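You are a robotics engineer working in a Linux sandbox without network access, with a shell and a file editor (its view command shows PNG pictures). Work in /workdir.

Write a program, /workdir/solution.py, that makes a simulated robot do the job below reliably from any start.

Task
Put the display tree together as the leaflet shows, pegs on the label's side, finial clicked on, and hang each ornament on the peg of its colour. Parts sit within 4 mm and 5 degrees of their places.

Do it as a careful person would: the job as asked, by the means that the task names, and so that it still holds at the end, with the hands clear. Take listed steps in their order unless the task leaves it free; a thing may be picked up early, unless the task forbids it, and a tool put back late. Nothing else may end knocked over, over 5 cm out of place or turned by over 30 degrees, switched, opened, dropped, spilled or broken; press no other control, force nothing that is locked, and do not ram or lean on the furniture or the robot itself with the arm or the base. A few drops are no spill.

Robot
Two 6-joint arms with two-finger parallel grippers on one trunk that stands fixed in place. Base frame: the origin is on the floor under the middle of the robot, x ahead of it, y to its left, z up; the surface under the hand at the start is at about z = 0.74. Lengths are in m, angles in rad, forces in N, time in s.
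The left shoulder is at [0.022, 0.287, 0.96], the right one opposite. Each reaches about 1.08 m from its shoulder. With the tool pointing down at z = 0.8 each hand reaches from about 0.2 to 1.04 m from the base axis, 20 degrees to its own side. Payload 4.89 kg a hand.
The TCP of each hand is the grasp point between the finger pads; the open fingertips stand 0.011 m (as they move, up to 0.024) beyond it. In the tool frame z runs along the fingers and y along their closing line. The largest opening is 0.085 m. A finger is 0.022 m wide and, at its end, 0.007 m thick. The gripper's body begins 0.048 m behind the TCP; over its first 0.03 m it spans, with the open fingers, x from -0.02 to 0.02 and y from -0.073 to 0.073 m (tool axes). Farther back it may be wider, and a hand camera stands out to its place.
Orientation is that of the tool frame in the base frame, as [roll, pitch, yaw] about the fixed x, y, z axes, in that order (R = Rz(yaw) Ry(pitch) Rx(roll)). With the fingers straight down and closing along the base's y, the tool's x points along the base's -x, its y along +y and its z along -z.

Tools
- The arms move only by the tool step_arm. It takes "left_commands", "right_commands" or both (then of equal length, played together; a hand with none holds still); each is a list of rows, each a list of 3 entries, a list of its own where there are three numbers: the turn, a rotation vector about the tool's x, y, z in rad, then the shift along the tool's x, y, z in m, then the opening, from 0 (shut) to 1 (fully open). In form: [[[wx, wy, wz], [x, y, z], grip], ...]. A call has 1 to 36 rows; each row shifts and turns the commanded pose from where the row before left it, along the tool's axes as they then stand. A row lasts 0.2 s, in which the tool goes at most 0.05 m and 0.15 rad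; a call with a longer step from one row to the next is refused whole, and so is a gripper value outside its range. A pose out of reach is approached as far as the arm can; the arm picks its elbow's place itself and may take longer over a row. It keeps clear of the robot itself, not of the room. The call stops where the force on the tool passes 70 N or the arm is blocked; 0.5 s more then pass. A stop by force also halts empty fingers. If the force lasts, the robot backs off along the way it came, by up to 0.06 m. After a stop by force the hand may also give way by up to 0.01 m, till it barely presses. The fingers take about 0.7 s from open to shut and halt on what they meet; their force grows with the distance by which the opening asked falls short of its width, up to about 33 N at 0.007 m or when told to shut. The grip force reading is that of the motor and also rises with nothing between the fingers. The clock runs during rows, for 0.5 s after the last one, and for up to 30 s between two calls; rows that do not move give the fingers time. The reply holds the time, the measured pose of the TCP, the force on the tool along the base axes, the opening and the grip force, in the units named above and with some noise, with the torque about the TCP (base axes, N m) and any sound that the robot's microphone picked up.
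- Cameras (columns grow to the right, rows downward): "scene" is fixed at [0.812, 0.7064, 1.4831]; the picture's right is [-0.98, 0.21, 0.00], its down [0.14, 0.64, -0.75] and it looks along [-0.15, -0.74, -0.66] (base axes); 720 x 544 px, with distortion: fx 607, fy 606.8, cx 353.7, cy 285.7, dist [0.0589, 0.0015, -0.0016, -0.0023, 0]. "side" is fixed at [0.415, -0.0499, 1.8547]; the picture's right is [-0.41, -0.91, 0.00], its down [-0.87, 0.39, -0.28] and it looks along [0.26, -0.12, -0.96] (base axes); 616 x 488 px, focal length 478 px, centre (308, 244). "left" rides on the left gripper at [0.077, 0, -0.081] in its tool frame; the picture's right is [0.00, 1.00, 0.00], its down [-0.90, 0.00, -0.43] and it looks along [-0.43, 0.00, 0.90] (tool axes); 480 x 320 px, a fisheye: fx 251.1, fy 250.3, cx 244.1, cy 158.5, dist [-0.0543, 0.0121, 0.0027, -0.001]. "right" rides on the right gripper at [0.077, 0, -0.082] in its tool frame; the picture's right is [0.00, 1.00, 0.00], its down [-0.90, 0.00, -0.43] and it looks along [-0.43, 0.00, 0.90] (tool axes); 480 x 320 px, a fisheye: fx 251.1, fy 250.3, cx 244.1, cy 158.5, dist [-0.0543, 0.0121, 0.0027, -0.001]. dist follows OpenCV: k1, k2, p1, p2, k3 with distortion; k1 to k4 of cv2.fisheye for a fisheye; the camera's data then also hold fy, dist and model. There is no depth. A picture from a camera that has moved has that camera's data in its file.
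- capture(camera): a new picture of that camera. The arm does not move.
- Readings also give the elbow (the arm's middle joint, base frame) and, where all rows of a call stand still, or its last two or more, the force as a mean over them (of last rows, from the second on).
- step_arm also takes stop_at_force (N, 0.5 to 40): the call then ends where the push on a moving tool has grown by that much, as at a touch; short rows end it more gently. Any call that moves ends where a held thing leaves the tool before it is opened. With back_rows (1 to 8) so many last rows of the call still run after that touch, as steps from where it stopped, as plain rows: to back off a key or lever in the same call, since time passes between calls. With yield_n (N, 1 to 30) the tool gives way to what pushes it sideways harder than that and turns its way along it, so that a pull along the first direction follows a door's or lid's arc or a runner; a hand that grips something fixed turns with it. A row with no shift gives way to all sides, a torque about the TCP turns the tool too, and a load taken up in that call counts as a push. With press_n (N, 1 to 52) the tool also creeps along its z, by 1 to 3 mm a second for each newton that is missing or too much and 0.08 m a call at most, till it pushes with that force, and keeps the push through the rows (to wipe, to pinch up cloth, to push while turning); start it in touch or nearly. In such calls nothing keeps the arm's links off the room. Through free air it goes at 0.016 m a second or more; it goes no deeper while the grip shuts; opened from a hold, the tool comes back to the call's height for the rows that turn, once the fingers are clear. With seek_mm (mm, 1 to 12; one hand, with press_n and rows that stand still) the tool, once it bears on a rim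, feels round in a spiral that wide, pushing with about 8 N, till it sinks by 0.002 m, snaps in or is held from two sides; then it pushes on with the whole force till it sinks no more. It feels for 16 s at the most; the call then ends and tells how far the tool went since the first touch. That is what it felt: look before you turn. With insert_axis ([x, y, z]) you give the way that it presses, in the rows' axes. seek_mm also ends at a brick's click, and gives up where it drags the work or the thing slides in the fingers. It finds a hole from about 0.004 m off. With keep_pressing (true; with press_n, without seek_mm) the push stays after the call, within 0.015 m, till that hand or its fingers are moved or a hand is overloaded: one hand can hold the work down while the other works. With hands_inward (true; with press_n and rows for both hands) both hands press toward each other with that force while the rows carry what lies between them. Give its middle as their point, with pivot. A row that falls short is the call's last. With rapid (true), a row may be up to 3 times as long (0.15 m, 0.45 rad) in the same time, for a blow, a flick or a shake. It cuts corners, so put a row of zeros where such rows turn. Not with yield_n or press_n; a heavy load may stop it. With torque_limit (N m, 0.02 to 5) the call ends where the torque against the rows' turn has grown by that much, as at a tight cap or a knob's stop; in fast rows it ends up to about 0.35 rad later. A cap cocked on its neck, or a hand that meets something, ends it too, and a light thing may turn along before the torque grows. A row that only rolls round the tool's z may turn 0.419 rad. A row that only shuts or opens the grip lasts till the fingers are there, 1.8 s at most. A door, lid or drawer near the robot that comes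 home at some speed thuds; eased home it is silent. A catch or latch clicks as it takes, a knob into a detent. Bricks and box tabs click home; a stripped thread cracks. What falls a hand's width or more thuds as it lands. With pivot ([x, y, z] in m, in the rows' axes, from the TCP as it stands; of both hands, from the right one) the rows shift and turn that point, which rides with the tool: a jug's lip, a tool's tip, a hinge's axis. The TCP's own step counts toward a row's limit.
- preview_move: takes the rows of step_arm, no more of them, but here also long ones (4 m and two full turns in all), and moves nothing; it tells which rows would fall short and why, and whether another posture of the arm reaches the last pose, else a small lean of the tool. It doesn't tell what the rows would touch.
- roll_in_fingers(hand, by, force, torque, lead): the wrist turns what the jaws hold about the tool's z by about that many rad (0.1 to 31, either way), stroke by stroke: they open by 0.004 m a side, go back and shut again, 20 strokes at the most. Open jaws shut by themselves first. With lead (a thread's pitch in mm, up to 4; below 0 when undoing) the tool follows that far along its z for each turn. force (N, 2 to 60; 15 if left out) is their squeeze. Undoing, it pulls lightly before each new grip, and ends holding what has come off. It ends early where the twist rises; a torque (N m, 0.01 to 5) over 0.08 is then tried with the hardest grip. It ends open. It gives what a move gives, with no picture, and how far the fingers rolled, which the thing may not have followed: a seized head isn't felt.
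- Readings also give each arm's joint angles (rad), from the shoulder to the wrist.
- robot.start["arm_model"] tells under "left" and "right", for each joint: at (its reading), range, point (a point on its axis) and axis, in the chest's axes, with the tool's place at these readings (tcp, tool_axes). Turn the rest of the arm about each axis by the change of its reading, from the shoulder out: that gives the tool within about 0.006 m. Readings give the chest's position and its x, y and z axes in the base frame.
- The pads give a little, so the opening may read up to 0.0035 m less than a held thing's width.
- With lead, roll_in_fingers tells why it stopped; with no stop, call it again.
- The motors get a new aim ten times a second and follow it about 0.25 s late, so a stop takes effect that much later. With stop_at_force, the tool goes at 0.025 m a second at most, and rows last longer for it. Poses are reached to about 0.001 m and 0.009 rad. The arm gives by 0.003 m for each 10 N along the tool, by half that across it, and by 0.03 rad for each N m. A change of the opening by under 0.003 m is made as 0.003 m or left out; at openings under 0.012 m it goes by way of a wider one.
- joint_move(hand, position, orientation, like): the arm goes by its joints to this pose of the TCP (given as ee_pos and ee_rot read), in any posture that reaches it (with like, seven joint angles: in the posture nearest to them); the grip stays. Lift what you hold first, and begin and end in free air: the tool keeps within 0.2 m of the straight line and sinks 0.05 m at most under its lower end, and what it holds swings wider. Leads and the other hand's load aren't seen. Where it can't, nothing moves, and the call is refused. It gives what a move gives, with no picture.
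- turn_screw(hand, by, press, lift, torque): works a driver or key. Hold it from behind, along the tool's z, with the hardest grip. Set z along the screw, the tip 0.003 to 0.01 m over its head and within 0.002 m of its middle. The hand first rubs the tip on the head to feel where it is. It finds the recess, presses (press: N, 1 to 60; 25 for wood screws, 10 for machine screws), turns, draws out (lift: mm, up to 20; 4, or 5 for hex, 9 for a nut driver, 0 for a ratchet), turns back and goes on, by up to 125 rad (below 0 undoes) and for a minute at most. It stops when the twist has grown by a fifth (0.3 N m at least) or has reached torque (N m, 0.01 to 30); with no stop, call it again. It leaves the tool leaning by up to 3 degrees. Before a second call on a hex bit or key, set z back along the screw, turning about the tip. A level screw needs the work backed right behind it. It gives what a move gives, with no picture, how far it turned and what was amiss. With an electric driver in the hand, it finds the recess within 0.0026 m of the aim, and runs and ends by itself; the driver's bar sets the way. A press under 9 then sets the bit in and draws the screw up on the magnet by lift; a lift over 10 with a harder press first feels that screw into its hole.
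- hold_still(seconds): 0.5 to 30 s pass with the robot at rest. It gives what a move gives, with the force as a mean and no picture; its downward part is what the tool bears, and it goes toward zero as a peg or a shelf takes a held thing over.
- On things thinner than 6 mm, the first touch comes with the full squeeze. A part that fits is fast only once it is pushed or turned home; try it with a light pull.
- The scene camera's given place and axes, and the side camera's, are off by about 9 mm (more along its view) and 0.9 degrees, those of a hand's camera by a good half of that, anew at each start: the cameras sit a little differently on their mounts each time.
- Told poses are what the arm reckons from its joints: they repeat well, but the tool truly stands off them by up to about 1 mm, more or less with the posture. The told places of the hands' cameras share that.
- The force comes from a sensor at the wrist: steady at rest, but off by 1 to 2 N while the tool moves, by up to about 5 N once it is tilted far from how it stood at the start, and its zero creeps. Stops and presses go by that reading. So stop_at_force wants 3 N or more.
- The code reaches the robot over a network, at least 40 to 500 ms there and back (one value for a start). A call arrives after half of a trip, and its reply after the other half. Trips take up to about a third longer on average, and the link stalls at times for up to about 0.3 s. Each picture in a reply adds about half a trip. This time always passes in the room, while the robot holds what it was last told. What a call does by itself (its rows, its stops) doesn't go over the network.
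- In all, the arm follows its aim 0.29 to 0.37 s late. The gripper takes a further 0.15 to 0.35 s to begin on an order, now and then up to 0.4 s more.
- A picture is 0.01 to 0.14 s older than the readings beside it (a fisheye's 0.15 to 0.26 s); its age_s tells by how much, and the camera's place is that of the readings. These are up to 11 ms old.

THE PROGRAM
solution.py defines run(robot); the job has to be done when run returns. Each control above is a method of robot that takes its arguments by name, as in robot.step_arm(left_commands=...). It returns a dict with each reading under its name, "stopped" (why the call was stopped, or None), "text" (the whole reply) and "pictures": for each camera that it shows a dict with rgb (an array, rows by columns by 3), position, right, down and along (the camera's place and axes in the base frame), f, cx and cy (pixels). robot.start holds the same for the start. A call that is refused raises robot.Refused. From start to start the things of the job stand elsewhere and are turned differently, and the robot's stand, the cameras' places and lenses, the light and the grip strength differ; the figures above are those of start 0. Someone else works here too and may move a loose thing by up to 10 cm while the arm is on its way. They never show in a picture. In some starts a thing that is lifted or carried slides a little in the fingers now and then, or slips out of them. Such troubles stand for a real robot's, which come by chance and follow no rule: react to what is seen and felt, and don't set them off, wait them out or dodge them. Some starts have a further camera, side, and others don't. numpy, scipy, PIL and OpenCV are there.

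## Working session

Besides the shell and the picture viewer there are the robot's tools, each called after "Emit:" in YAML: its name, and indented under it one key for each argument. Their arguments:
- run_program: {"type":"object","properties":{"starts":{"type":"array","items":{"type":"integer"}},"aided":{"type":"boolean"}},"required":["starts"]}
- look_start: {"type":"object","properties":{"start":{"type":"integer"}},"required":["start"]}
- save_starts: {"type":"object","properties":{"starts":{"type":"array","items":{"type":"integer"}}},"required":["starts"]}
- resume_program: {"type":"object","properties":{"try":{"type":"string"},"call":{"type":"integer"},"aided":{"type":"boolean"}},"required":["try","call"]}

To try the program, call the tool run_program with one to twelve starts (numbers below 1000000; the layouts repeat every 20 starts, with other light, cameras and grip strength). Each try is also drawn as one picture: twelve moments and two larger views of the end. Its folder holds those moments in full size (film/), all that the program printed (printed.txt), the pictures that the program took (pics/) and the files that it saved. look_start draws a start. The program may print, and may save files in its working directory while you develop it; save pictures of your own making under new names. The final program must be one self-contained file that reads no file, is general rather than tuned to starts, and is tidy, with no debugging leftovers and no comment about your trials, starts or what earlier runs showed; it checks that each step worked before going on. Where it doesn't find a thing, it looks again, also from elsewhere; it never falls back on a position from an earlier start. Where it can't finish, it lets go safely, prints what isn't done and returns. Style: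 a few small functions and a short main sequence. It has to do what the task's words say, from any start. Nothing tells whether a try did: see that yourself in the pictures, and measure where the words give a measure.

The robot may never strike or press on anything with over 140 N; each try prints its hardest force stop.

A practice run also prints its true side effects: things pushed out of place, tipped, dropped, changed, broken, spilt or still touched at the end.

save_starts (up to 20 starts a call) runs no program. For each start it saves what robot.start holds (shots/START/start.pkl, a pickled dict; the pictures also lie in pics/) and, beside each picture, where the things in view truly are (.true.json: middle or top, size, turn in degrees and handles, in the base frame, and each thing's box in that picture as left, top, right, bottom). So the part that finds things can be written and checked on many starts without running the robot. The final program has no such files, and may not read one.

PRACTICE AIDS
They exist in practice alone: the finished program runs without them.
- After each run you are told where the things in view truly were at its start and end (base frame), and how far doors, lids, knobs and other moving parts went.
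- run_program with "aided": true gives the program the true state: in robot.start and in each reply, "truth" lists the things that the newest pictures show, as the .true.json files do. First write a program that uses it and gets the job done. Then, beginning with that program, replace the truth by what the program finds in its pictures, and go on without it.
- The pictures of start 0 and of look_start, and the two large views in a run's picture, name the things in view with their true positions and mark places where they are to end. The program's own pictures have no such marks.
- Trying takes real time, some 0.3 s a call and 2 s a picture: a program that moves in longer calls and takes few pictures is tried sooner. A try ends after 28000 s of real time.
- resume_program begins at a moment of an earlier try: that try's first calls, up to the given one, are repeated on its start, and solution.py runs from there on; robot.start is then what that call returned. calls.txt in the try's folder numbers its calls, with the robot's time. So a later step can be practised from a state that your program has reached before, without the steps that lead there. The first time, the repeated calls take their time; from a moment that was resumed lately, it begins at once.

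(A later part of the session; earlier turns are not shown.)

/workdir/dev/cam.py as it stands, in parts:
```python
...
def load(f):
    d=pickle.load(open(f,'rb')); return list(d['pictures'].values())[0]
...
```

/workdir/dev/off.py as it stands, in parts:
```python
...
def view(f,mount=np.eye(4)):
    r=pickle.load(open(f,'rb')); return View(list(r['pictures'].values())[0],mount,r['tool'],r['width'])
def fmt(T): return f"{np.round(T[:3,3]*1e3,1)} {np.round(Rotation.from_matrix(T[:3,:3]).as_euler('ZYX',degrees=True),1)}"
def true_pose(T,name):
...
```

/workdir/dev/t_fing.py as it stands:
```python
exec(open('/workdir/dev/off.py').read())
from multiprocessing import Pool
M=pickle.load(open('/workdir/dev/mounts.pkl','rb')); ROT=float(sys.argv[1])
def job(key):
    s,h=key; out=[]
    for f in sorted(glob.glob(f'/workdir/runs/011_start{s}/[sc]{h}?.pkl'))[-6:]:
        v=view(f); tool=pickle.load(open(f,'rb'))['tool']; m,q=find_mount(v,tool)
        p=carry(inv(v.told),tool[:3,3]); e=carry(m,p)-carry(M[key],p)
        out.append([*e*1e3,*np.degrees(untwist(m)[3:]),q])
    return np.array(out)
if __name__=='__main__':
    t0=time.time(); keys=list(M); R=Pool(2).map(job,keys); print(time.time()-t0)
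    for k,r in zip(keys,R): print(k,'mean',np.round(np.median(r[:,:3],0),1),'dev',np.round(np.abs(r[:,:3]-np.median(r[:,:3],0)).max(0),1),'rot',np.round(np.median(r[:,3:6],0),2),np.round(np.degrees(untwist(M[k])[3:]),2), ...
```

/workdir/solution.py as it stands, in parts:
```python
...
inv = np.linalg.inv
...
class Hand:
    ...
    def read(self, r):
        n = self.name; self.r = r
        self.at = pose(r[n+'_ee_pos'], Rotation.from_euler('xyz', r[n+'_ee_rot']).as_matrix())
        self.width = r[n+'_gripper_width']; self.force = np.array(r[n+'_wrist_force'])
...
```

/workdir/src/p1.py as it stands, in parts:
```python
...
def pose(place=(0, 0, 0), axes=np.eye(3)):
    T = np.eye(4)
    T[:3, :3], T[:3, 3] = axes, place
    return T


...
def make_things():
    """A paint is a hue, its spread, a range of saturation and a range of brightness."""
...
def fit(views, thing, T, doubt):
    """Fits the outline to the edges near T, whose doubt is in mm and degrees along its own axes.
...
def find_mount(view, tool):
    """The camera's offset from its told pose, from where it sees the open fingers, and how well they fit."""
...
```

```bash
cd /workdir; cat dev/t_spot.py; python3 dev/t_fing.py 0.1; python3 dev/t_fing.py 0.3; ls start0/pics; cat start0/pics/000_scene.json; ls shots/0 shots/0/pics
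```

```text
exec(open('/workdir/dev/off.py').read())
from multiprocessing import Pool
th=make_things()
def job(s):
    d=f'/workdir/runs/011_start{s}'; T=pickle.load(open(d+'/truth.pkl','rb')); out=[]
    for n in 'sl0 sl1 sl2 sl3 sr0 sr1'.split():
        v=view(f'{d}/{n}.pkl')
        for k,t in th.items():
            if (k in HUES or k=='ornament tray')!=(n[1]=='r') and k not in('foot','finial','leaflet'): continue
            turns={'foot':range(0,180,5),'finial':[0]}.get(k,range(0,360,15) if k in HUES else range(-110,-69,2))
            t0=time.time(); C=shift(v.pose[0,3]+.15,v.pose[1,3],TABLE+t.rest); span=.28
            if k=='leaflet': C=shift(.98,-.37,TABLE); span=.15
            P,sc=spot(v,t,C,span,turns,2.5*MM); G=true_pose(T,k)
            e=norm((P-G)[:2,3]); a=wrap(heading(P)-heading(G)); a=0 if k=='finial' else wrap(2*a)/2 if k=='foot' else a
            out.append((s,n,k,sc,e,a,time.time()-t0,np.round((P-G)[:2,3]*1e3)))
    return out
if __name__=='__main__':
    R=sum(Pool(2).map(job,range(20,30)),[]); pickle.dump(R,open('/tmp/R.pkl','wb'))
    for k in th:
        r=[x for x in R if x[2]==k]; bad=[x for x in r if x[4]>=.025]
        best=[max([x for x in r if x[0]==s],key=lambda x:x[3]) for s in range(20,30)]
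        print(k,'best/start',np.round(sorted(b[3] for b in best),2),'err',round(max(b[4] for b in best)*1e3),'ang',round(max(abs(b[5]) for b in best)),'bad',[(x[0],x[1],round(float(x[3]),2)) for x in sorted(bad,key=lambda x:x[3])[-3:]],'t %.2f'%np.mean([x[6] for x in r]))
        if k=='leaflet': print([(b[1],b[7].tolist()) for b in best])
11.401018381118774
(20, 'l') mean [-1.2  0.  -0.2] dev [1.  0.8 0.6] rot [-0.01  0.01  0.03] [-0.09 -0.07 -0.04] q 0.9 0.97
(20, 'r') mean [ 0.3 -0.2  1. ] dev [0.8 1.2 0.7] rot [0.   0.02 0.03] [ 0.05  0.1  -0.15] q 0.74 0.88
(21, 'l') mean [-0.9  0.2 -0.2] dev [1.2 0.6 0.8] rot [-0.01  0.01  0.  ] [-0.31  0.14  0.08] q 0.87 0.94
(21, 'r') mean [ 0.5  0.3 -1. ] dev [0.6 1.5 0.8] rot [ 0.   -0.02 -0.03] [-0.1  -0.5  -0.18] q 0.68 0.87
(22, 'l') mean [-0.5 -0.4 -0.9] dev [0.5 1.6 0.8] rot [-0.01  0.05  0.02] [-0.19  0.72 -0.1 ] q 0.91 0.98
(22, 'r') mean [0.2 0.3 2.2] dev [1.  0.9 1.1] rot [ 0.   -0.04 -0.04] [-0.32 -0.5  -0.01] q 0.81 0.9
(23, 'l') mean [ 3.7  0.3 -8.1] dev [0.4 1.2 1.8] rot [-0.01  0.02  0.02] [-1.47  2.48 -0.05] q 0.79 0.87
(23, 'r') mean [ 0.9 -0.3  1.8] dev [0.9 1.2 0.2] rot [-0.   -0.02 -0.04] [-0.07 -0.32  0.03] q 0.74 0.89
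(24, 'l') mean [-0.6 -0.5 -1. ] dev [0.4 1.6 0.4] rot [-0.02 -0.03 -0.02] [-0.6  -0.52  0.87] q 0.92 0.97
(24, 'r') mean [-0.  -0.4  2.1] dev [1.3 0.6 1.6] rot [0.   0.04 0.03] [0.25 0.84 0.12] q 0.75 0.85
(25, 'l') mean [ 0.5 -0.8 -0.2] dev [1.1 0.5 0.6] rot [-0.   -0.01 -0.06] [ 0.26  0.18 -0.05] q 0.91 0.98
(25, 'r') mean [-0.8 -0.3  0.7] dev [1.6 1.2 0.5] rot [0.   0.02 0.01] [-0.41  0.38 -0.06] q 0.82 0.92
(26, 'l') mean [-0.1 -0.6 -0.4] dev [0.5 1.6 0.3] rot [-0.   -0.02 -0.03] [-0.15 -0.38 -0.45] q 0.72 0.82
(26, 'r') mean [-0.2  0.2  2.1] dev [0.9 0.5 0.4] rot [-0.01  0.02  0.02] [-0.72  0.02 -0.19] q 0.87 0.97
(27, 'l') mean [0.1 0.9 0.2] dev [1.5 0.2 0.9] rot [-0.   -0.01 -0.05] [ 0.08  0.19 -0.01] q 0.85 0.91
(27, 'r') mean [ 0.3 -0.8  0.8] dev [1.1 1.  0.4] rot [-0.01  0.01  0.03] [-0.84 -0.05  0.  ] q 0.86 0.92
(28, 'l') mean [ 1.   1.  -0.2] dev [0.4 1.3 1.3] rot [ 0.   -0.03 -0.04] [ 0.06 -0.48 -0.2 ] q 0.63 0.95
(28, 'r') mean [ 0.2 -0.8  0. ] dev [1.4 1.5 1.9] rot [0.   0.02 0.01] [-0.36  0.59 -0.35] q 0.68 0.82
(29, 'l') mean [ 0.1  1.2 -0.4] dev [0.9 1.2 0.3] rot [-0.01 -0.01 -0.02] [-0.46 -0.13 -0.11] q 0.85 0.96
(29, 'r') mean [ 0.5 -0.3 14.7] dev [0.8 1.2 1.1] rot [-0.01  0.03  0.01] [-0.62  0.7   0.03] q 0.45 0.93
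12.523962020874023
(20, 'l') mean [-1.2  0.  -0.2] dev [1.  0.9 0.6] rot [-0.08  0.05  0.06] [-0.09 -0.07 -0.04] q 0.91 0.97
(20, 'r') mean [ 0.4 -0.2  1.2] dev [0.8 1.1 0.7] rot [0.02 0.12 0.22] [ 0.05  0.1  -0.15] q 0.74 0.89
(21, 'l') mean [-0.9  0.2 -0.2] dev [1.2 0.6 0.8] rot [-0.1   0.06 -0.01] [-0.31  0.14  0.08] q 0.87 0.93
(21, 'r') mean [ 0.4  0.3 -1. ] dev [0.7 1.3 1.3] rot [-0.   -0.16 -0.18] [-0.1  -0.5  -0.18] q 0.7 0.9
(22, 'l') mean [-0.5 -0.3 -0.8] dev [0.5 1.6 0.8] rot [-0.09  0.29 -0.01] [-0.19  0.72 -0.1 ] q 0.91 0.98
(22, 'r') mean [0.2 0.2 2.2] dev [1.1 0.9 0.8] rot [-0.   -0.21 -0.28] [-0.32 -0.5  -0.01] q 0.85 0.91
(23, 'l') mean [ 3.7  0.3 -8. ] dev [0.5 1.1 1.6] rot [-0.04  0.17  0.21] [-1.47  2.48 -0.05] q 0.81 0.93
(23, 'r') mean [ 0.8 -0.2  1.7] dev [0.9 1.2 0.4] rot [-0.04 -0.13 -0.34] [-0.07 -0.32  0.03] q 0.74 0.93
(24, 'l') mean [-0.5 -0.5 -1. ] dev [0.4 1.6 0.4] rot [-0.15 -0.14 -0.04] [-0.6  -0.52  0.87] q 0.93 0.97
(24, 'r') mean [-0.  -0.5  2.2] dev [1.3 0.7 1.4] rot [0.04 0.33 0.2 ] [0.25 0.84 0.12] q 0.76 0.92
(25, 'l') mean [ 0.4 -0.9 -0.3] dev [1.1 0.6 0.6] rot [ 0.02  0.02 -0.26] [ 0.26  0.18 -0.05] q 0.93 0.99
(25, 'r') mean [-0.7 -0.3  0.7] dev [1.6 1.2 0.5] rot [-0.02  0.11  0.04] [-0.41  0.38 -0.06] q 0.8 0.92
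(26, 'l') mean [-0.3 -0.6 -0.7] dev [0.5 1.4 0.4] rot [-0.01 -0.21 -0.38] [-0.15 -0.38 -0.45] q 0.83 0.94
(26, 'r') mean [-0.2  0.2  2.2] dev [0.9 0.5 0.4] rot [-0.12  0.08  0.08] [-0.72  0.02 -0.19] q 0.88 0.97
(27, 'l') mean [-0.1  1.  -0. ] dev [1.6 0.4 0.9] rot [ 0.03  0.02 -0.37] [ 0.08  0.19 -0.01] q 0.91 0.97
(27, 'r') mean [ 0.3 -0.8  0.9] dev [1.  1.  0.6] rot [-0.12  0.04  0.06] [-0.84 -0.05  0.  ] q 0.71 0.93
(28, 'l') mean [ 0.6  1.1 -0.3] dev [0.6 1.5 0.8] rot [-0.01 -0.15 -0.32] [ 0.06 -0.48 -0.2 ] q 0.88 0.97
(28, 'r') mean [ 0.2 -0.9  0.3] dev [1.2 1.5 1.1] rot [-0.01  0.24  0.24] [-0.36  0.59 -0.35] q 0.67 0.9
(29, 'l') mean [ 0.   1.3 -0.4] dev [0.9 1.2 0.3] rot [-0.1  -0.03 -0.05] [-0.46 -0.13 -0.11] q 0.85 0.96
(29, 'r') mean [ 0.5 -0.3 14.8] dev [0.7 1.3 1. ] rot [-0.13  0.24 -0.  ] [-0.62  0.7   0.03] q 0.48 0.93
000_left.json
000_left.png
000_right.json
000_right.png
000_scene.json
000_scene.png
000_side.json
000_side.png
{"position": [0.812, 0.7064, 1.4831], "right": [-0.9786, 0.2057, 0.0], "down": [0.1354, 0.6443, -0.7527], "along": [-0.1548, -0.7366, -0.6584], "f": 607.0, "cx": 353.7, "cy": 285.7, "fy": 606.8, "dist": [0.0589, 0.0015, -0.0016, -0.0023, 0], "model": "radial", "age_s": 0.049}shots/0:
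pics
start.pkl

shots/0/pics:
000_left.json
000_left.png
000_left.true.json
000_right.json
000_right.png
000_right.true.json
000_scene.json
000_scene.png
000_scene.true.json
000_side.json
000_side.png
000_side.true.json
```

View /workdir/start0/pics/000_scene.png

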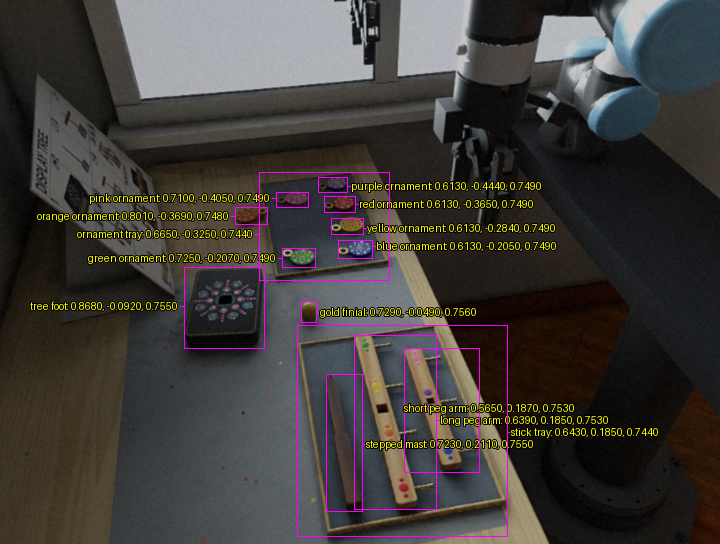

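```bash
cd /workdir; cat > /tmp/a.py <<'E'
exec(open('/workdir/dev/off.py').read())
ROT=.3
for s,h in ((22,'l'),(24,'r')):
  for f in sorted(glob.glob(f'/workdir/runs/011_start{s}/[sc]{h}?.pkl')):
    r=pickle.load(open(f,'rb')); v=view(f); tool=r['tool']; m,q=find_mount(v,tool)
    print(f[-7:],fmt(inv(tool)@v.told),np.round((inv(tool)@v.told@m)[:3,3]*1e3,1),round(q,2),r['width'],list(r.keys()) if f.endswith('cl0.pkl') else '')
E
python3 /tmp/a.py; cat solution.py | tail -40
```

```text
cl0.pkl [ 76.2   1.3 -81. ] [ 90.   -0.1 -25.4] [ 77.1  -5.7 -87.2] 0.96 0.0853 ['stopped', 'text', 'taken', 'truth', 'pictures', 'width', 'tool']
cl1.pkl [ 75.7  -0.3 -80.3] [ 90.    0.1 -25.5] [ 77.1  -5.7 -86.9] 0.92 0.0853 
cl2.pkl [ 76.3   0.3 -80.2] [ 90.    0.1 -25.5] [ 77.1  -5.8 -87.1] 0.96 0.0853 
cl3.pkl [ 77.5   0.9 -80.9] [ 90.    0.  -25.5] [ 77.1  -5.6 -87. ] 0.94 0.0853 
cl4.pkl [ 78.1   0.4 -80.9] [ 89.9  -0.  -25.5] [ 77.1  -5.6 -87.1] 0.91 0.0853 
sl0.pkl [ 76.    0.8 -80.7] [ 89.9   0.  -25.4] [ 77.   -5.8 -87.1] 0.98 0.0853 
sl1.pkl [ 76.3   1.1 -80.6] [ 90.    0.  -25.5] [ 77.1  -5.8 -87. ] 0.98 0.0853 
sl2.pkl [ 76.3   1.  -81. ] [ 90.   -0.  -25.5] [ 77.1  -5.8 -87.1] 0.98 0.0853 
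sl3.pkl [ 76.    1.2 -80.7] [ 90.   -0.  -25.5] [ 77.1  -5.8 -87.1] 0.98 0.0853 
cr0.pkl [ 78.2  -0.1 -81.3] [ 90.    0.  -25.5] [ 73.9  -0.3 -79.4] 0.93 0.0853 
cr1.pkl [ 77.1   1.2 -81.3] [ 90.   -0.  -25.5] [ 73.9  -0.3 -79.4] 0.91 0.0853 
cr2.pkl [ 77.5   0.6 -81.7] [ 90.1  -0.1 -25.5] [ 73.9  -0.1 -79.3] 0.9 0.0853 
cr3.pkl [ 77.8  -0.5 -81.7] [ 90.1   0.  -25.5] [ 73.9  -0.1 -77.9] 0.77 0.0853 
cr4.pkl [ 76.9  -1.3 -81.2] [ 90.1   0.1 -25.4] [ 73.8  -0.3 -79.5] 0.81 0.0853 
sr0.pkl [ 78.1  -0.1 -81.1] [ 90.1   0.1 -25.6] [ 74.1  -0.1 -77.6] 0.76 0.0853 
sr1.pkl [ 78.3   0.  -81.4] [ 90.1   0.1 -25.6] [ 73.9  -0.3 -79.3] 0.92 0.0853 
    """The wrist's cross axis and the forearm's end for a tool pose."""
    centre = T[:3, 3]-0.242*T[:3, 2]-[0.06, 0.42*side, 0.96]
    a = np.arctan2(centre[1], centre[0])+side*np.arcsin(0.134/np.hypot(*centre[:2]))
    n = np.array([-np.sin(a), np.cos(a), 0])
    cross = unit(np.cross(T[:3, 2], n))
    return cross, centre-0.1*cross+side*0.134*n
def roll(side, T):
    cross = wrist(side, T)[0]
    return np.degrees(np.arctan2(-cross@T[:3, 1], -cross@T[:3, 0]))
def between(side, A, B, s):
    z = unit(A[:3, 2]*(1-s)+B[:3, 2]*s)
    T = pose(A[:3, 3]*(1-s)+B[:3, 3]*s, axes(z, np.cross(Y+0.01*X, z)))
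    return T@turn(Z, roll(side, T)-roll(side, A)*(1-s)-roll(side, B)*s)
def travel(H, *goals, **kw):
    side = 1 if H.name == 'left' else -1
    path, A = [], H.aim
    for B in goals:
        n = int(1+max(np.linalg.norm(B[:3, 3]-A[:3, 3])/0.035, (abs(roll(side, A)-roll(side, B))+60*np.linalg.norm(B[:3, 2]-A[:3, 2]))/7))
        path += [between(side, A, B, (i+1)/n) for i in range(n)]; A = B
    H.move(*path, **kw)
def hand_at(point, heading, tilt, spin=0.):
    return shift(*point)@tool(heading, tilt)@turn(Z, spin)
def run(robot):
    L, R = Hand(robot, 'left', np.eye(4)), Hand(robot, 'right', np.eye(4))
    T = {}
    def snap(H, name):
        r = robot.capture(camera=H.name); r['width'] = H.width; r['tool'] = H.at
        pickle.dump(r, open(name+'.pkl', 'wb')); T.update({t['name']: t for t in r['truth']})
    def go(H, G):
        travel(H, G, rest=3)
    for i, p in enumerate(((.74, -.32), (.55, -.32))):
        go(R, hand_at((*p, 1.03), 0, 0)); snap(R, f'sr{i}')
    for i, (x, y, t) in enumerate(((.60, -.04, 0), (.76, -.04, 12), (.76, .18, 0), (.58, .22, 0))):
        go(L, hand_at((x, y, 1.03), 0, t)); snap(L, f'sl{i}')
    for H, p in ((L, np.add(T['long peg arm']['centre'], (.0155, 0, .008))), (R, np.add(T['blue ornament']['centre'], (-.01, 0, .004)))):
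        home = H.aim
        for i, (d, yaw, pitch) in enumerate(((.17, 0, -10), (.17, 80, 0), (.22, 40, 25), (.22, -40, 25), (.17, -100, 0))):
            go(H, H.eye_at(p, d, yaw, pitch)); snap(H, f'c{H.name[0]}{i}')
        go(H, home)
    pickle.dump(T, open('truth.pkl', 'wb'))
```

```bash
cd /workdir; cat > /tmp/a.py <<'E'
exec(open('/workdir/dev/off.py').read())
from multiprocessing import Pool
ROT=.4
th=make_things()
def job(s):
    T=pickle.load(open(f'/workdir/runs/011_start{s}/truth.pkl','rb'))
    fs=sorted(glob.glob(f'/workdir/runs/011_start{s}/cl?.pkl')); rs=[pickle.load(open(f,'rb')) for f in fs]
    C=[]
    for f,r in zip(fs,rs):
        v=view(f); m,q=find_mount(v,r['tool']); C.append((q,inv(r['tool'])@v.told@m))
    C=max(C,key=lambda c:c[0])[1]; out=[]
    vs=[view(f) for f in fs]
    nom=np.mean([(inv(r['tool'])@v.told)[:3,3] for r,v in zip(rs,vs)],0)
    for k in (0,1,-1):
        P=[]
        for v,r in zip(vs,rs):
            d=(inv(r['tool'])@v.told)[:3,3]-[.077,0,-.081]
            v.pose=r['tool']@pose(k*d)@C
            a,q=fit([v],th['long arm'],true_pose(T,'long arm'),(4,4,4,3,3,3)); a,q=fit([v],th['long arm'],a,(4,4,4,3,3,3)); P.append(a[:3,3]*1e3)
        out.append(np.round(np.std(P,0),2)); 
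        if k==0: e=np.round(np.mean(P,0)-true_pose(T,'long arm')[:3,3]*1e3,1)
    return s,out,e
for o in Pool(2).map(job,range(20,30)): print(*o)
E
python3 /tmp/a.py
```

```text
20 [array([0.18, 0.12, 0.21]), array([0.2 , 0.22, 0.38]), array([0.36, 0.24, 0.15])] [ 0.2  0.4 -1.1]
21 [array([0.21, 0.23, 0.29]), array([0.33, 0.13, 0.34]), array([0.23, 0.44, 0.24])] [-0.9  0.1 -1.1]
22 [array([0.22, 0.21, 0.2 ]), array([0.36, 0.27, 0.29]), array([0.19, 0.29, 0.28])] [-0.3 -0.4 -1.1]
23 [array([0.31, 0.26, 0.48]), array([1.61, 2.35, 2.55]), array([2.17, 2.78, 3.4 ])] [ 0.1  0.2 -0.8]
24 [array([0.36, 0.44, 0.5 ]), array([0.3 , 0.4 , 0.56]), array([2.04, 0.57, 0.36])] [-1.1  0.5 -2.1]
25 [array([0.23, 0.38, 0.19]), array([0.32, 0.33, 0.32]), array([0.23, 0.43, 0.23])] [ 1.2 -0.1  0.1]
26 [array([0.25, 0.35, 0.53]), array([0.31, 0.29, 0.74]), array([0.21, 0.43, 0.35])] [-0.7  0.2 -0.5]
27 [array([0.13, 0.15, 0.55]), array([0.09, 0.17, 0.56]), array([0.27, 0.22, 0.56])] [ 0.4 -0.8 -0.8]
28 [array([0.21, 0.23, 0.26]), array([0.14, 0.2 , 0.13]), array([0.39, 0.32, 0.4 ])] [-0.3  0.6 -1. ]
29 [array([0.3 , 0.36, 0.5 ]), array([2.73, 0.3 , 0.7 ]), array([0.36, 0.48, 0.51])] [-1.4 -0.2 -1.1]
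```

```bash
cd /workdir; ls runs/008_start1 runs/009_start1 runs/010_start1; for r in 008 009; do cut -c1-210 runs/${r}_start1/log.txt | head -50; done
```

```text
runs/008_start1:
calls.txt
f2.png
f4.png
film
film.png
log.txt
m0.pkl
m0.png
m1.pkl
m1.png
m2.pkl
m2.png
m4.pkl
m6.pkl
m8.pkl
pics
printed.txt
solution.py

runs/009_start1:
a0.pkl
a0.png
a1.pkl
a1.png
a10.pkl
a2.pkl
a2.png
a3.pkl
a3.png
a34m.png
a3m.png
a4.pkl
a4m.png
a5.pkl
a6.pkl
a7.pkl
a8.pkl
a9.pkl
calls.txt
film
film.png
log.txt
pics
printed.txt
solution.py

runs/010_start1:
a0.pkl
a0.png
a1.pkl
a1.png
a10.pkl
a2.pkl
a2.png
a3.pkl
a3.png
a34m.png
a3m.png
a4.pkl
a4m.png
a5.pkl
a6.pkl
a7.pkl
a8.pkl
a9.pkl
calls.txt
film
film.png
log.txt
pics
printed.txt
solution.py
hover [698.9 302.8 822.3] [ 90.3 -45.2 179.9] off [-0.   -0.4  -0.57] [ 0.12  0.21 -0.21] F [ 1.  -1.9 -1.4] T [0.32, 0.2, 0.23] w 0.0451 q [ 0.23  0.76  0.    1.52  2.04  2.33 -1.24] []
  fit m0 [699.4 363.8 755.8] [ 14.3 -89.9  75.7] moved [ 0.92 -0.14  1.39] [-0.02  0.03 -0.12] q 0.47 rms 0.18
down [698.6 301.7 772.6] [  89.8  -45.2 -179.9] off [-0.26 -0.86  0.1 ] [-0.13  0.24  0.06] F [ 0.6 -2.1 -1. ] T [0.31, 0.16, 0.18] w 0.0451 q [ 0.23  0.84  0.    1.52  2.13  2.33 -1.25] []
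shut [698.6 301.7 772.8] [  89.8  -45.3 -179.9] off [-0.12 -0.86 -0.04] [-0.13  0.35  0.06] F [ 0.8 -1.8 -0.8] T [0.37, 0.15, 0.18] w 0.02 q [ 0.23  0.84  0.    1.52  2.13  2.33 -1.25] []
lift [699.1 301.4 893.2] [  89.8  -45.2 -179.9] off [-0.05 -0.36 -0.54] [-0.13  0.24  0.06] F [ 0.8 -2.  -2.2] T [0.38, 0.17, 0.19] w 0.02 q [ 0.23  0.66  0.    1.48  1.91  2.33 -1.25] []
  fit m1 [698.5 363.6 875.4] [ 26.7 -89.9  63.5] moved [-0.66  1.46 -0.14] [ 0.23 -0.09  0.  ] q 0.33 rms 0.17
held [17.7 -0.4 62.2] [ -0.3  44.7 179.5]
above [846.6  69.8 891.9] [ 83.5  44.5 179.2] off [ 0.07 -0.45  0.39] [-0.05  0.21  0.22] F [0.  0.9 1.3] T [0.17, -0.1, -0.08] w 0.02 q [ 0.06  0.95  0.    0.99  1.9   0.79 -1.64] []
  fit m2 [844.1  52.4 828.6] [84.  -0.3 -0.1] moved [-0.06  0.56 -0.98] [ 0.06 -0.1   0.  ] q 0.34 rms 0.19
  fit f2 [844.6  52.  768.7] [-95.9   0.   -0.1] moved [ 0.4  -0.26 -1.26] [-0.08  0.04  0.01] q 0.84 rms 0.17
held [17.9 -0.8 63.2] [ -0.4  44.8 179.4]
above [847.   69.7 835.6] [ 83.5  44.5 179.2] off [ 0.21 -0.36  0.24] [-0.05  0.28  0.25] F [-0.2  0.7  2.2] T [0.26, -0.12, -0.05] w 0.02 q [ 0.06  1.01  0.    1.01  1.99  0.79 -1.64] []
insert [847.5  69.6 811.4] [ 83.7  45.1 179.4] off [-6.72  0.21 -6.67] [-0.04 -0.29  0.08] F [ 0.  -0.4  3.2] T [0.24, -0.05, -0.09] w 0.02 q [ 0.06  1.05  0.    1.02  2.03  0.78 -1.64] ["stopped in row 33 (lef
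depth [ -0.4   -0.27 -20.44] [-0.09  0.29 -0.03]
  fit f4 [844.6  51.4 769.4] [-95.9   0.   -0. ] moved [0.61 0.1  0.61] [0.07 0.01 0.01] q 0.66 rms 0.21
walk [866.   65.8 812.7] [103.6  45.  179.9] off [-1.39 -3.01  2.45] [ 0.61 -0.14  0.09] F [-4.7 -5.7  2.6] T [-0.17, 0.1, -0.31] w 0.0203 q [ 0.07  1.02  0.    1.17  2.48  0.83 -1.15] []
{'name': 'tree foot', 'centre': [0.869, 0.05, 0.755], 'size': [0.17, 0.12, 0.03], 'yaw': -79.0, 'tilt': 0, 'foot_top_z': [0.74, 0.77]}
[869.   48.  749.6] [1.036e+02 1.000e-01 4.000e-01]
walk [859.2  64.3 813.6] [133.6  45.  179.5] off [-0.1  -1.06 -0.08] [ 0.19 -0.14  0.08] F [-5.9 -6.2  3.1] T [-0.24, 0.12, -0.44] w 0.0208 q [ 0.14  0.97  0.    1.39  3.03  1.12 -0.51] []
{'name': 'tree foot', 'centre': [0.869, 0.053, 0.755], 'size': [0.17, 0.12, 0.03], 'yaw': -49.0, 'tilt': 0, 'foot_top_z': [0.74, 0.77]}
[871.   50.7 750.5] [1.339e+02 1.000e-01 1.000e-01]
walk [857.1  54.3 813.3] [173.5  45.2 179.1] off [0.12 0.   0.13] [-0.13 -0.37  0.16] F [-4.1 -5.4 -1. ] T [-0.24, 0.05, -0.31] w 0.0203 q [0.32 1.   0.   1.36 3.14 1.73 0.15] []
{'name': 'tree foot', 'centre': [0.872, 0.053, 0.755], 'size': [0.17, 0.12, 0.03], 'yaw': -8.0, 'tilt': 0, 'foot_top_z': [0.74, 0.77]}
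[875.2  51.8 750.2] [174.1   0.4  -0.2]
drag [735.  -43.3 812. ] [173.5  45.6 178. ] off [-2.23  2.88  4.33] [-1.21 -0.77  0.15] F [4.6 2.  2.7] T [0.05, -0.06, -0.15] w 0.02 q [0.53 0.92 0.   1.53 3.19 1.9  0.31] []
{'name': 'tree foot', 'centre': [0.754, -0.043, 0.755], 'size': [0.17, 0.12, 0.03], 'yaw': -5.0, 'tilt': 0, 'foot_top_z': [0.74, 0.77]}
[753.7 -44.8 749.1] [174.8   0.8  -1. ]
open [735.  -43.3 812. ] [173.5  45.6 178. ] off [-0. -0. -0.] [ 0. -0.  0.] F [-0.1  0.6  1.9] T [0.03, 0.15, -0.14] w 0.0451 q [0.53 0.92 0.   1.53 3.19 1.9  0.3 ] []
{'name': 'tree foot', 'centre': [0.754, -0.043, 0.755], 'size': [0.17, 0.12, 0.03], 'yaw': -5.0, 'tilt': 0, 'foot_top_z': [0.74, 0.77]}
{'name': 'stepped mast', 'centre': [0.754, -0.043, 0.86], 'size': [0.02, 0.02, 0.223], 'yaw': 175.0, 'tilt': 0, 'foot_top_z': [0.748, 0.971]}
back [676.4 -40.4 867.3] [173.8  45.  178.3] off [ 1.45 -0.97 -0.61] [ 0.08  0.58 -0.18] F [-0.5  0.8  1.4] T [0.0, 0.08, -0.16] w 0.0451 q [0.58 0.75 0.   1.69 3.16 1.92 0.35] []
hover [616.8 252.6 840.6] [ -90.5  -45.1 -179.8] off [-1.06 -0.8   0.21] [-0.13  0.09  0.33] F [0.  0.4 2.5] T [0.3, -0.09, -0.09] w 0.0451 q [-0.25  0.48  0.    1.98  2.2   0.82  1.22] []
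  fit a0 [615.1 225.4 760.6] [-90.3   0.2   0. ] moved [-0.35 -0.89 -0.45] [ 0.    0.15 -0.31] q 0.12 rms 0.18
near [616.3 253.1 790.1] [ -90.6  -45.1 -179.8] off [-1.28 -1.04  0.18] [0.01 0.25 0.19] F [0.3 0.5 2.3] T [0.26, -0.04, -0.1] w 0.0451 q [-0.25  0.58  0.    1.99  2.32  0.82  1.21] []
  fit a1 [614.8 223.7 761. ] [-90.4   0.1   0. ] moved [ 1.66 -0.28  0.43] [ 0.   -0.08 -0.11] q 0.13 rms 0.19
down [616.4 252.5 783.9] [ -90.7  -45.1 -179.6] off [  7.45  -1.38 -10.07] [0.18 0.16 0.2 ] F [-0.4  0.8  3.6] T [0.23, -0.08, -0.11] w 0.0448 q [-0.25  0.59  0.    2.    2.34  0.82  1.21] ["stopped in row 4 (l
shut [615.9 253.2 785.6] [-90.3 -44.9 179.9] off [ 0.71  0.5  -1.69] [-0.19 -0.17 -0.28] F [0.  2.1 7.3] T [0.21, -0.03, -0.12] w 0.0 q [-0.25  0.59  0.    1.99  2.33  0.82  1.22] []
lift [616.2 252.2 855.6] [-90.2 -44.8 179.9] off [-126.07    1.03  126.09] [-0.1  -0.29 -0.36] F [-0.1  0.9  1.7] T [0.15, -0.09, -0.11] w 0.0 q [-0.25  0.44  0.    1.97  2.17  0.82  1.22] ['stopped in row 3 (l
  fit a2 [615.  222.4 831. ] [-90.3   0.2   0. ] moved [ 0.38 -0.14  0.08] [0.   0.02 0.03] q 0.05 rms 0.27
held [-29.9   1.   24.5] [ 1.000e-01 -4.500e+01  1.799e+02]
beside [ 728.4   11.2 1026.5] [ -2.5 -44.7 178.2] off [ 5.   -0.92  0.75] [-0.03 -0.29 -1.7 ] F [-0.8  0.9  1.6] T [-0.01, 0.07, -0.15] w 0.0 q [ 0.46  0.52  0.    1.59  2.85  1.83 -2.84] []
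  fit a3 [ 758.5    7.8 1001.8] [-3.8  0.5 -1.2] moved [ 0.5   0.13 -0.08] [-0.    0.24 -0.01] q 0.06 rms 0.22
held [-30.5   0.9  24.5] [ 1.000e-01 -4.520e+01  1.799e+02]
beside2 [ 724.3  -89.3 1024.5] [ -4.7 -45.2 179.9] off [ 1.19 -0.2  -0.29] [ 0.14 -0.04 -0.14] F [-0.6  1.   1.7] T [0.0, 0.09, -0.18] w 0.0 q [ 0.59  0.65  0.    1.37  2.74  1.92 -2.76] []
  fit a3m [748.  -41.9 748. ] [-5.   1.3 -0.2] moved [-6.08  0.55 -0.04] [-0.17  1.34 -0.02] q 0.42 rms 0.25
  fit a4m [750.1 -42.5 748.1] [-4.9  0.7  0.1] moved [-3.96  0.16  0.09] [0.1  0.66 0.12] q 0.36 rms 0.27
  fit a34m [747.9 -41.9 747.9] [-5.   1.5  0. ] moved [-6.19  0.52 -0.05] [ 0.    1.52 -0.04] q 0.36 rms 0.25
top [752.7 -41.7 947.9] [-5.   1.3 -0.2]
top [752.3 -43.  948.1] [-4.9  0.7  0.1]
top [753.2 -42.4 947.9] [-5.   1.5  0. ]
over [ 725.5  -38.5 1019.9] [ -4.6 -44.  179.9] off [ 1.08 -0.59 -0.05] [ 0.18  0.28 -0.26] F [-0.7 -0.1  1.8] T [0.09, 0.05, -0.06] w 0.0 q [ 0.53  0.58  0.    1.48  2.79  1.87 -2.81] []
pin [ 725.6  -38.9 1004.2] [ -4.6 -44.  179.9] off [ 0.98 -0.2   0.83] [ 0.18  0.28 -0.26] F [-0.9  0.5  2.3] T [0.05, 0.1, -0.1] w 0.0 q [ 0.53  0.6   0.    1.5   2.82  1.87 -2.81] []
sec [724.8 -39.3 989.8] [ -4.6 -44.  179.9] off [1.13 0.27 0.15] [ 0.18  0.28 -0.26] F [-0.5  0.8  2.3] T [0.0, 0.17, -0.13] w 0.0 q [ 0.53  0.62  0.    1.51  2.85  1.87 -2.81] []
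[ 1.0200e+00 -1.3000e-01  2.1685e+02] [-0.06 -0.28  0.31]
shoulder [724.  -39.1 960. ] [ -4.6 -44.  179.9] off [ 1.24  0.14 -0.  ] [ 0.18  0.28 -0.26] F [-0.6  0.8  2.4] T [0.0, 0.15, -0.13] w 0.0 q [ 0.53  0.66  0.    1.54  2.91  1.87 -2.81] []
[  1.     0.   187.04] [-0.06 -0.28  0.31]
seat [721.1 -39.5 889.8] [ -4.6 -44.  179.9] off [ 0.37  0.8  -0.53] [ 0.18  0.28 -0.26] F [-0.5  0.7  2.1] T [0.01, 0.14, -0.12] w 0.0 q [ 0.53  0.76  0.    1.58  3.05  1.87 -2.81] []
[ 1.0000e-02 -6.6000e-01  1.1678e+02] [-0.06 -0.28  0.31]
open [721.1 -39.5 889.9] [ -4.6 -44.  179.9] off [ 0.44  0.8  -0.6 ] [ 0.18  0.28 -0.26] F [-0.5  0.8  2.1] T [0.0, 0.14, -0.13] w 0.0451 q [ 0.53  0.76  0.    1.58  3.05  1.87 -2.81] []
{'name': 'long peg arm', 'centre': [0.611, 0.225, 0.753], 'size': [0.3, 0.059, 0.016], 'yaw': -90.0, 'tilt': 0, 'foot_top_z': [0.745, 0.761]} {'name': 'stepped mast', 'centre': [0.754, -0.043, 0.86], 'size': [0
back [666.1 -34.5 947.8] [ -4.7 -44.  179.9] off [ 0.54  0.67 -0.61] [ 0.1   0.28 -0.18] F [-0.6  0.6  1.4] T [0.02, 0.05, -0.13] w 0.0451 q [ 0.57  0.58  0.    1.7   3.    1.9  -2.78] []
```

```bash
cd /workdir; sed -n '/^def run/,$p' runs/008_start1/solution.py; cut -c1-200 runs/010_start1/log.txt | head -30; sed -n '/^def run/,$p' runs/007_start1/solution.py | tail -22; grep -n "turn\|rot" runs/007_start1/log.txt | cut -c1-250 | head
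```

```text
def run(robot):
    L, R = Hand(robot, 'left', ML), Hand(robot, 'right', np.eye(4))
    mast = pose((.6993, .3652, .7549), axes(-Y, Z)); foot = shift(.8449, .0524, .77)@turn(Z, -95.9)
    G = pose((.017, 0, .062), axes((-1, 0, -1), (1, 0, -1)))
    L.move(shift(z=.1)@mast@G, shift(z=.05)@mast@G, width=0.045, tag='hover')
    mast = fit([L.look('m0')], mast_shape, mast, name='m0')
    L.move(mast@G, step=0.015, tag='down')
    L.move(width=0, rest=6, tag='shut')
    held = inv(L.at)@mast
    L.move(shift(z=.12)@L.aim, tag='lift')
    sg = (.002, .002, .002, .005, .01, .003)
    v = L.look('m1'); held = inv(L.at)@fit([v], mast_shape, L.at@held, sg, (4, 3, 2, 1.5), name='m1'); log('held', fmt(inv(held)))
    seat = foot@turn(Z, 180)
    L.move(shift(z=.06)@seat@inv(held), tag='above')
    v = L.look('m2'); held = inv(L.at)@fit([v], mast_shape, L.at@held, sg, (4, 3, 2, 1.5), name='m2'); foot = fit([v], foot_shape, foot, name='f2'); log('held', fmt(inv(held)))
    seat = foot@turn(Z, 180)
    L.move(shift(z=.004)@seat@inv(held), step=0.01, tag='above')
    L.move(shift(z=-.03)@seat@inv(held), step=0.001, stop_at_force=12, rest=0, tag='insert')
    log('depth', rel(seat, L.at@held)); v = L.look('m4'); foot = fit([v], foot_shape, foot, name='f4')
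    M = shift(z=.002)@L.at@held
    M = shift(*M[:3, 3])@turn(Z, -95.9+180)
    a = 0
    for r, rate, n in ((.012, 10, 2), (.012, 15, 2), (.015, 20, 2)):
        path = []
        for k in range(1, 12*n+1):
            path.append(shift(r*np.cos(k*np.pi/6), r*np.sin(k*np.pi/6))@shift(0.015, 0)@M@turn(Z, a+rate*k/12)@inv(held))
        a += rate*n
        L.move(*path, rest=0, tag='walk'); v = L.look(); log(L.truth['tree foot']); log(fmt(L.at@held))
    M = M@turn(Z, a)
    L.move(shift(-.02, -.10)@M@inv(held), shift(-.1, -.10)@M@inv(held), shift(-.097, -.10)@M@inv(held), step=0.008, tag='drag'); v = L.look('m6'); log(L.truth['tree foot']); log(fmt(L.at@held))
    L.move(width=0.045, rest=5, tag='open'); v = L.look('m8'); log(L.truth['tree foot']); log(L.truth['stepped mast'])
    L.move(L.aim@shift(z=-.08), tag='back')
hover [632.9 252.5 840.1] [ -90.3  -45.1 -179.7] off [-1.34 -1.4   0.64] [0.11 0.09 0.21] F [0.  0.2 2.5] T [0.32, -0.09, -0.08] w 0.0451 q [-0.24  0.5   0.    1.93  2.2   0.81  1.23] []
  fit a0 [630.9 226.  761.2] [-90.    0.1  -0. ] moved [-0.99 -0.55  0.2 ] [-0.02  0.14 -0.02] q 0.79 rms 0.16
near [630.3 253.  792.2] [-90.  -44.9 179.8] off [ 0.28  0.66 -0.33] [-0.19  0.06  0.01] F [0.2 0.6 2.3] T [0.25, -0.05, -0.1] w 0.0451 q [-0.24  0.6   0.    1.95  2.3   0.82  1.23] []
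  fit a1 [630.8 226.  761.6] [-90.    0.3  -0. ] moved [ 0.01 -0.12  0.38] [-0.03  0.18  0.01] q 0.75 rms 0.19
down [630.6 253.1 772.9] [-90.  -44.8 179.8] off [ 0.35  0.24 -0.6 ] [-0.17  0.13  0.03] F [0.2 0.5 2.3] T [0.25, -0.08, -0.11] w 0.0451 q [-0.24  0.64  0.    1.95  2.35  0.82  1.23] []
shut [630.6 253.1 773.1] [-90.1 -44.7 179.9] off [ 0.49  0.24 -0.75] [-0.14  0.02  0.11] F [-0.2  1.   2.6] T [0.1, -0.09, -0.12] w 0.028 q [-0.24  0.64  0.    1.95  2.35  0.82  1.23] []
lift [ 630.9  252.4 1023.3] [-90.1 -44.6 179.9] off [ 1.13 -0.06 -0.4 ] [-0.14 -0.04  0.11] F [-0.1  0.7  0.6] T [0.2, -0.09, -0.09] w 0.028 q [-0.24  0.23  0.    1.74  1.74  0.82  1.24] []
  fit a2 [ 629.9  225.  1011.8] [-89.8   0.3  -0.1] moved [ 0.26 -1.19  0.09] [-0.02 -0.04  0.17] q 0.66 rms 0.19
held [-27.4   1.   11.3] [  -0.4  -45.  -180. ]
beside [ 732.3   11.4 1016.2] [ -1.7 -44.4 177.3] off [ 8.01 -1.5  -0.34] [-0.14 -0.51 -2.64] F [-1.1  1.   0.9] T [-0.01, 0.11, -0.17] w 0.028 q [ 0.45  0.53  0.    1.59  2.87  1.82 -2.84] []
  fit a3 [ 758.8    9.7 1004.4] [-3.4  0.5 -2. ] moved [-0.81  1.26 -0.26] [-0.01 -0.08 -0.14] q 0.64 rms 0.20
held [-26.6  -0.3  11.6] [  -0.2  -44.9 -180. ]
beside2 [ 726.6  -90.2 1010.2] [  -5.5  -44.9 -179.9] off [-0.94 -0.69 -0.38] [-0.12  0.02  0.2 ] F [-1.   1.1  0.9] T [-0.01, 0.12, -0.17] w 0.028 q [ 0.59  0.67  0.    1.38  2.76  1.92 -2.78] []
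  fit a3m [752.5 -43.5 747.9] [-5.  -0.1 -0.4] moved [-1.49 -0.68 -0.05] [-0.44 -0.12  0.02] q 0.12 rms 0.25
  fit a4m [753.1 -42.8 748.1] [-4.9 -0.3  0.1] moved [-0.96  0.09  0.08] [ 0.12 -0.34  0.12] q 0.16 rms 0.19
  fit a34m [752.5 -43.  748. ] [-5.  -0.  -0.2] moved [-1.46 -0.16 -0.01] [-0.16 -0.02  0.01] q 0.16 rms 0.23
top [752.2 -42.  947.9] [-5.  -0.1 -0.4]
top [751.8 -43.1 948.1] [-4.9 -0.3  0.1]
top [752.5 -42.5 948. ] [-5.  -0.  -0.2]
over [ 725.6  -39.9 1005.5] [  -5.5  -45.  -179.9] off [-0.35 -0.33 -0.24] [-0.01  0.11  0.32] F [-0.8  0.3  0.7] T [0.06, 0.09, -0.1] w 0.028 q [ 0.53  0.6   0.    1.51  2.84  1.87 -2.83] []
pin [726.1 -39.7 991.2] [  -5.5  -45.  -179.9] off [ 0.48 -0.62 -0.4 ] [-0.01  0.11  0.32] F [-0.6  0.6  1.3] T [0.04, 0.18, -0.11] w 0.028 q [ 0.53  0.62  0.    1.52  2.88  1.87 -2.83] []
sec [726.1 -40.4 975.8] [  -5.5  -45.  -179.9] off [ 0.24  0.03 -0.08] [-0.01  0.11  0.32] F [-0.2  0.8  1.3] T [0.02, 0.23, -0.15] w 0.028 q [ 0.53  0.64  0.    1.53  2.91  1.87 -2.83] []
[ 1.4000e-01 -1.0000e-01  2.1628e+02] [ 0.21 -0.11 -0.23]
shoulder [726.4 -40.  946.1] [  -5.5  -45.  -179.9] off [ 0.63 -0.48 -0.11] [-0.01  0.11  0.32] F [-0.5  0.5  1.2] T [0.04, 0.21, -0.12] w 0.028 q [ 0.53  0.68  0.    1.55  2.96  1.87 -2.83] []
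[  0.39   0.41 186.58] [ 0.21 -0.11 -0.23]
seat [726.6 -40.2 881.3] [ -5.3 -45.5 179.9] off [ 4.44 -0.48 -3.66] [-0.03  0.57  0.16] F [-0.9  0.8  3.2] T [0.03, 0.16, -0.14] w 0.028 q [ 0.53  0.78  0.    1.57  3.1   1.87 -2.83] ["stopped in row
[  0.68   0.43 121.99] [ 0.08 -0.57 -0.13]
open [726.6 -40.2 881.3] [ -5.3 -45.5 179.8] off [0. 0. 0.] [-0.11  0.    0.  ] F [-0.6  0.7  2.4] T [0.03, 0.16, -0.14] w 0.0448 q [ 0.53  0.78  0.    1.57  3.1   1.87 -2.83] []
{'name': 'long peg arm', 'centre': [0.753, -0.058, 0.861], 'size': [0.3, 0.059, 0.016], 'yaw': -5.0, 'tilt': 0, 'foot_top_z': [0.853, 0.869]} {'name': 'stepped mast', 'centre': [0.754, -0.043, 0.86], 
back [669.9 -34.6 937.2] [ -5.3 -45.5 179.8] off [-0.07 -0.24  0.18] [-0.11  0.    0.  ] F [-0.5  0.9  1.7] T [0.01, 0.1, -0.18] w 0.0448 q [ 0.57  0.61  0.    1.71  3.06  1.9  -2.8 ] []
    seat = foot@shift(z=0)@turn(Z, -90)
    L.move(shift(z=.06)@seat@inv(held), tag='above')
    L.move(shift(z=.02)@seat@inv(held), tag='above')
    v = L.look('m2'); held = inv(L.at)@fit([v], mast_shape, L.at@held, sg, (4, 3, 2, 1.5), name='m2'); foot = fit([v], foot_shape, foot, name='f2'); log('held', fmt(inv(held)))
    seat = foot@turn(Z, -90)
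    L.move(shift(z=.004)@seat@inv(held), step=0.004, tag='above')
    L.move(shift(z=-.03)@seat@inv(held), step=0.002, stop_at_force=4, rest=0, tag='insert')
    log('depth', rel(seat, L.at@held))
    L.move(shift(z=-.03)@seat@inv(held), step=0.001, stop_at_force=15, rest=0, tag='insert')
    log('depth', rel(seat, L.at@held)); v = L.look('m4'); foot = fit([v], foot_shape, foot, name='f4')
    L.move(shift(z=.008)@L.aim, step=0.001, rest=4, tag='pull'); v = L.look('m5'); fit([v], foot_shape, foot, name='f5'); log(L.truth['tree foot'])
    L.move(shift(z=-.005)@L.aim, step=0.001, rest=4, tag='down')
    M = L.at@held
    for d in (0.002, 0.004, 0.01, 0.04, 0.08):
        L.move(shift(y=-d)@M@inv(held), step=0.005, rest=3, tag='drag')
    v = L.look('m6'); log(L.truth['tree foot'])
    M = shift(y=-.08)@M
    for a in (3, 8, 20, 45):
        L.move(*[M@turn(Z, -a+k)@inv(held) for k in (2, 1, 0)], step=0.005, rest=3, tag='turn')
    v = L.look('m7'); log(L.truth['tree foot']); log(fmt(L.at@held))
    L.move(width=0.045, rest=5, tag='open'); v = L.look('m8'); log(L.truth['tree foot']); log(L.truth['stepped mast'])
    L.move(L.aim@shift(z=-.08), tag='back')
29:turn [827.1 -25.7 836.2] [171.6  44.8 179.9] off [-0.1  -0.37 -1.45] [-0.09 -0.   -0.51] F [-0.4  8.2  3. ] T [0.44, 0.21, 0.23] w 0.0208 q [0.43 0.98 0.   1.31 3.05 1.77 0.2 ] []
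30:turn [827.5 -25.8 836.1] [ 168.    44.9 -179.1] off [-0.42 -1.99 -1.  ] [-0.07 -0.14 -1.51] F [-0.2  5.6  2.8] T [0.29, 0.18, 0.44] w 0.0208 q [0.41 0.97 0.   1.33 3.08 1.7  0.14] []
31:turn [829.3 -21.8 835.8] [ 153.3   44.9 -179.6] off [-0.75 -1.33 -0.23] [ 1.38 -0.17  0.35] F [-2.8 -0.7  2.2] T [-0.06, 0.14, 0.35] w 0.0232 q [ 0.34  0.96  0.    1.37  3.1   1.48 -0.09] []
32:turn [834.1 -12.9 835.5] [128.3  44.6 178.8] off [ 0.57  0.84 -1.05] [-0.16  0.08  0.34] F [-4.7  2.   3.5] T [0.16, 0.04, 0.24] w 0.0259 q [ 0.24  0.96  0.    1.34  2.97  1.14 -0.5 ] []
```

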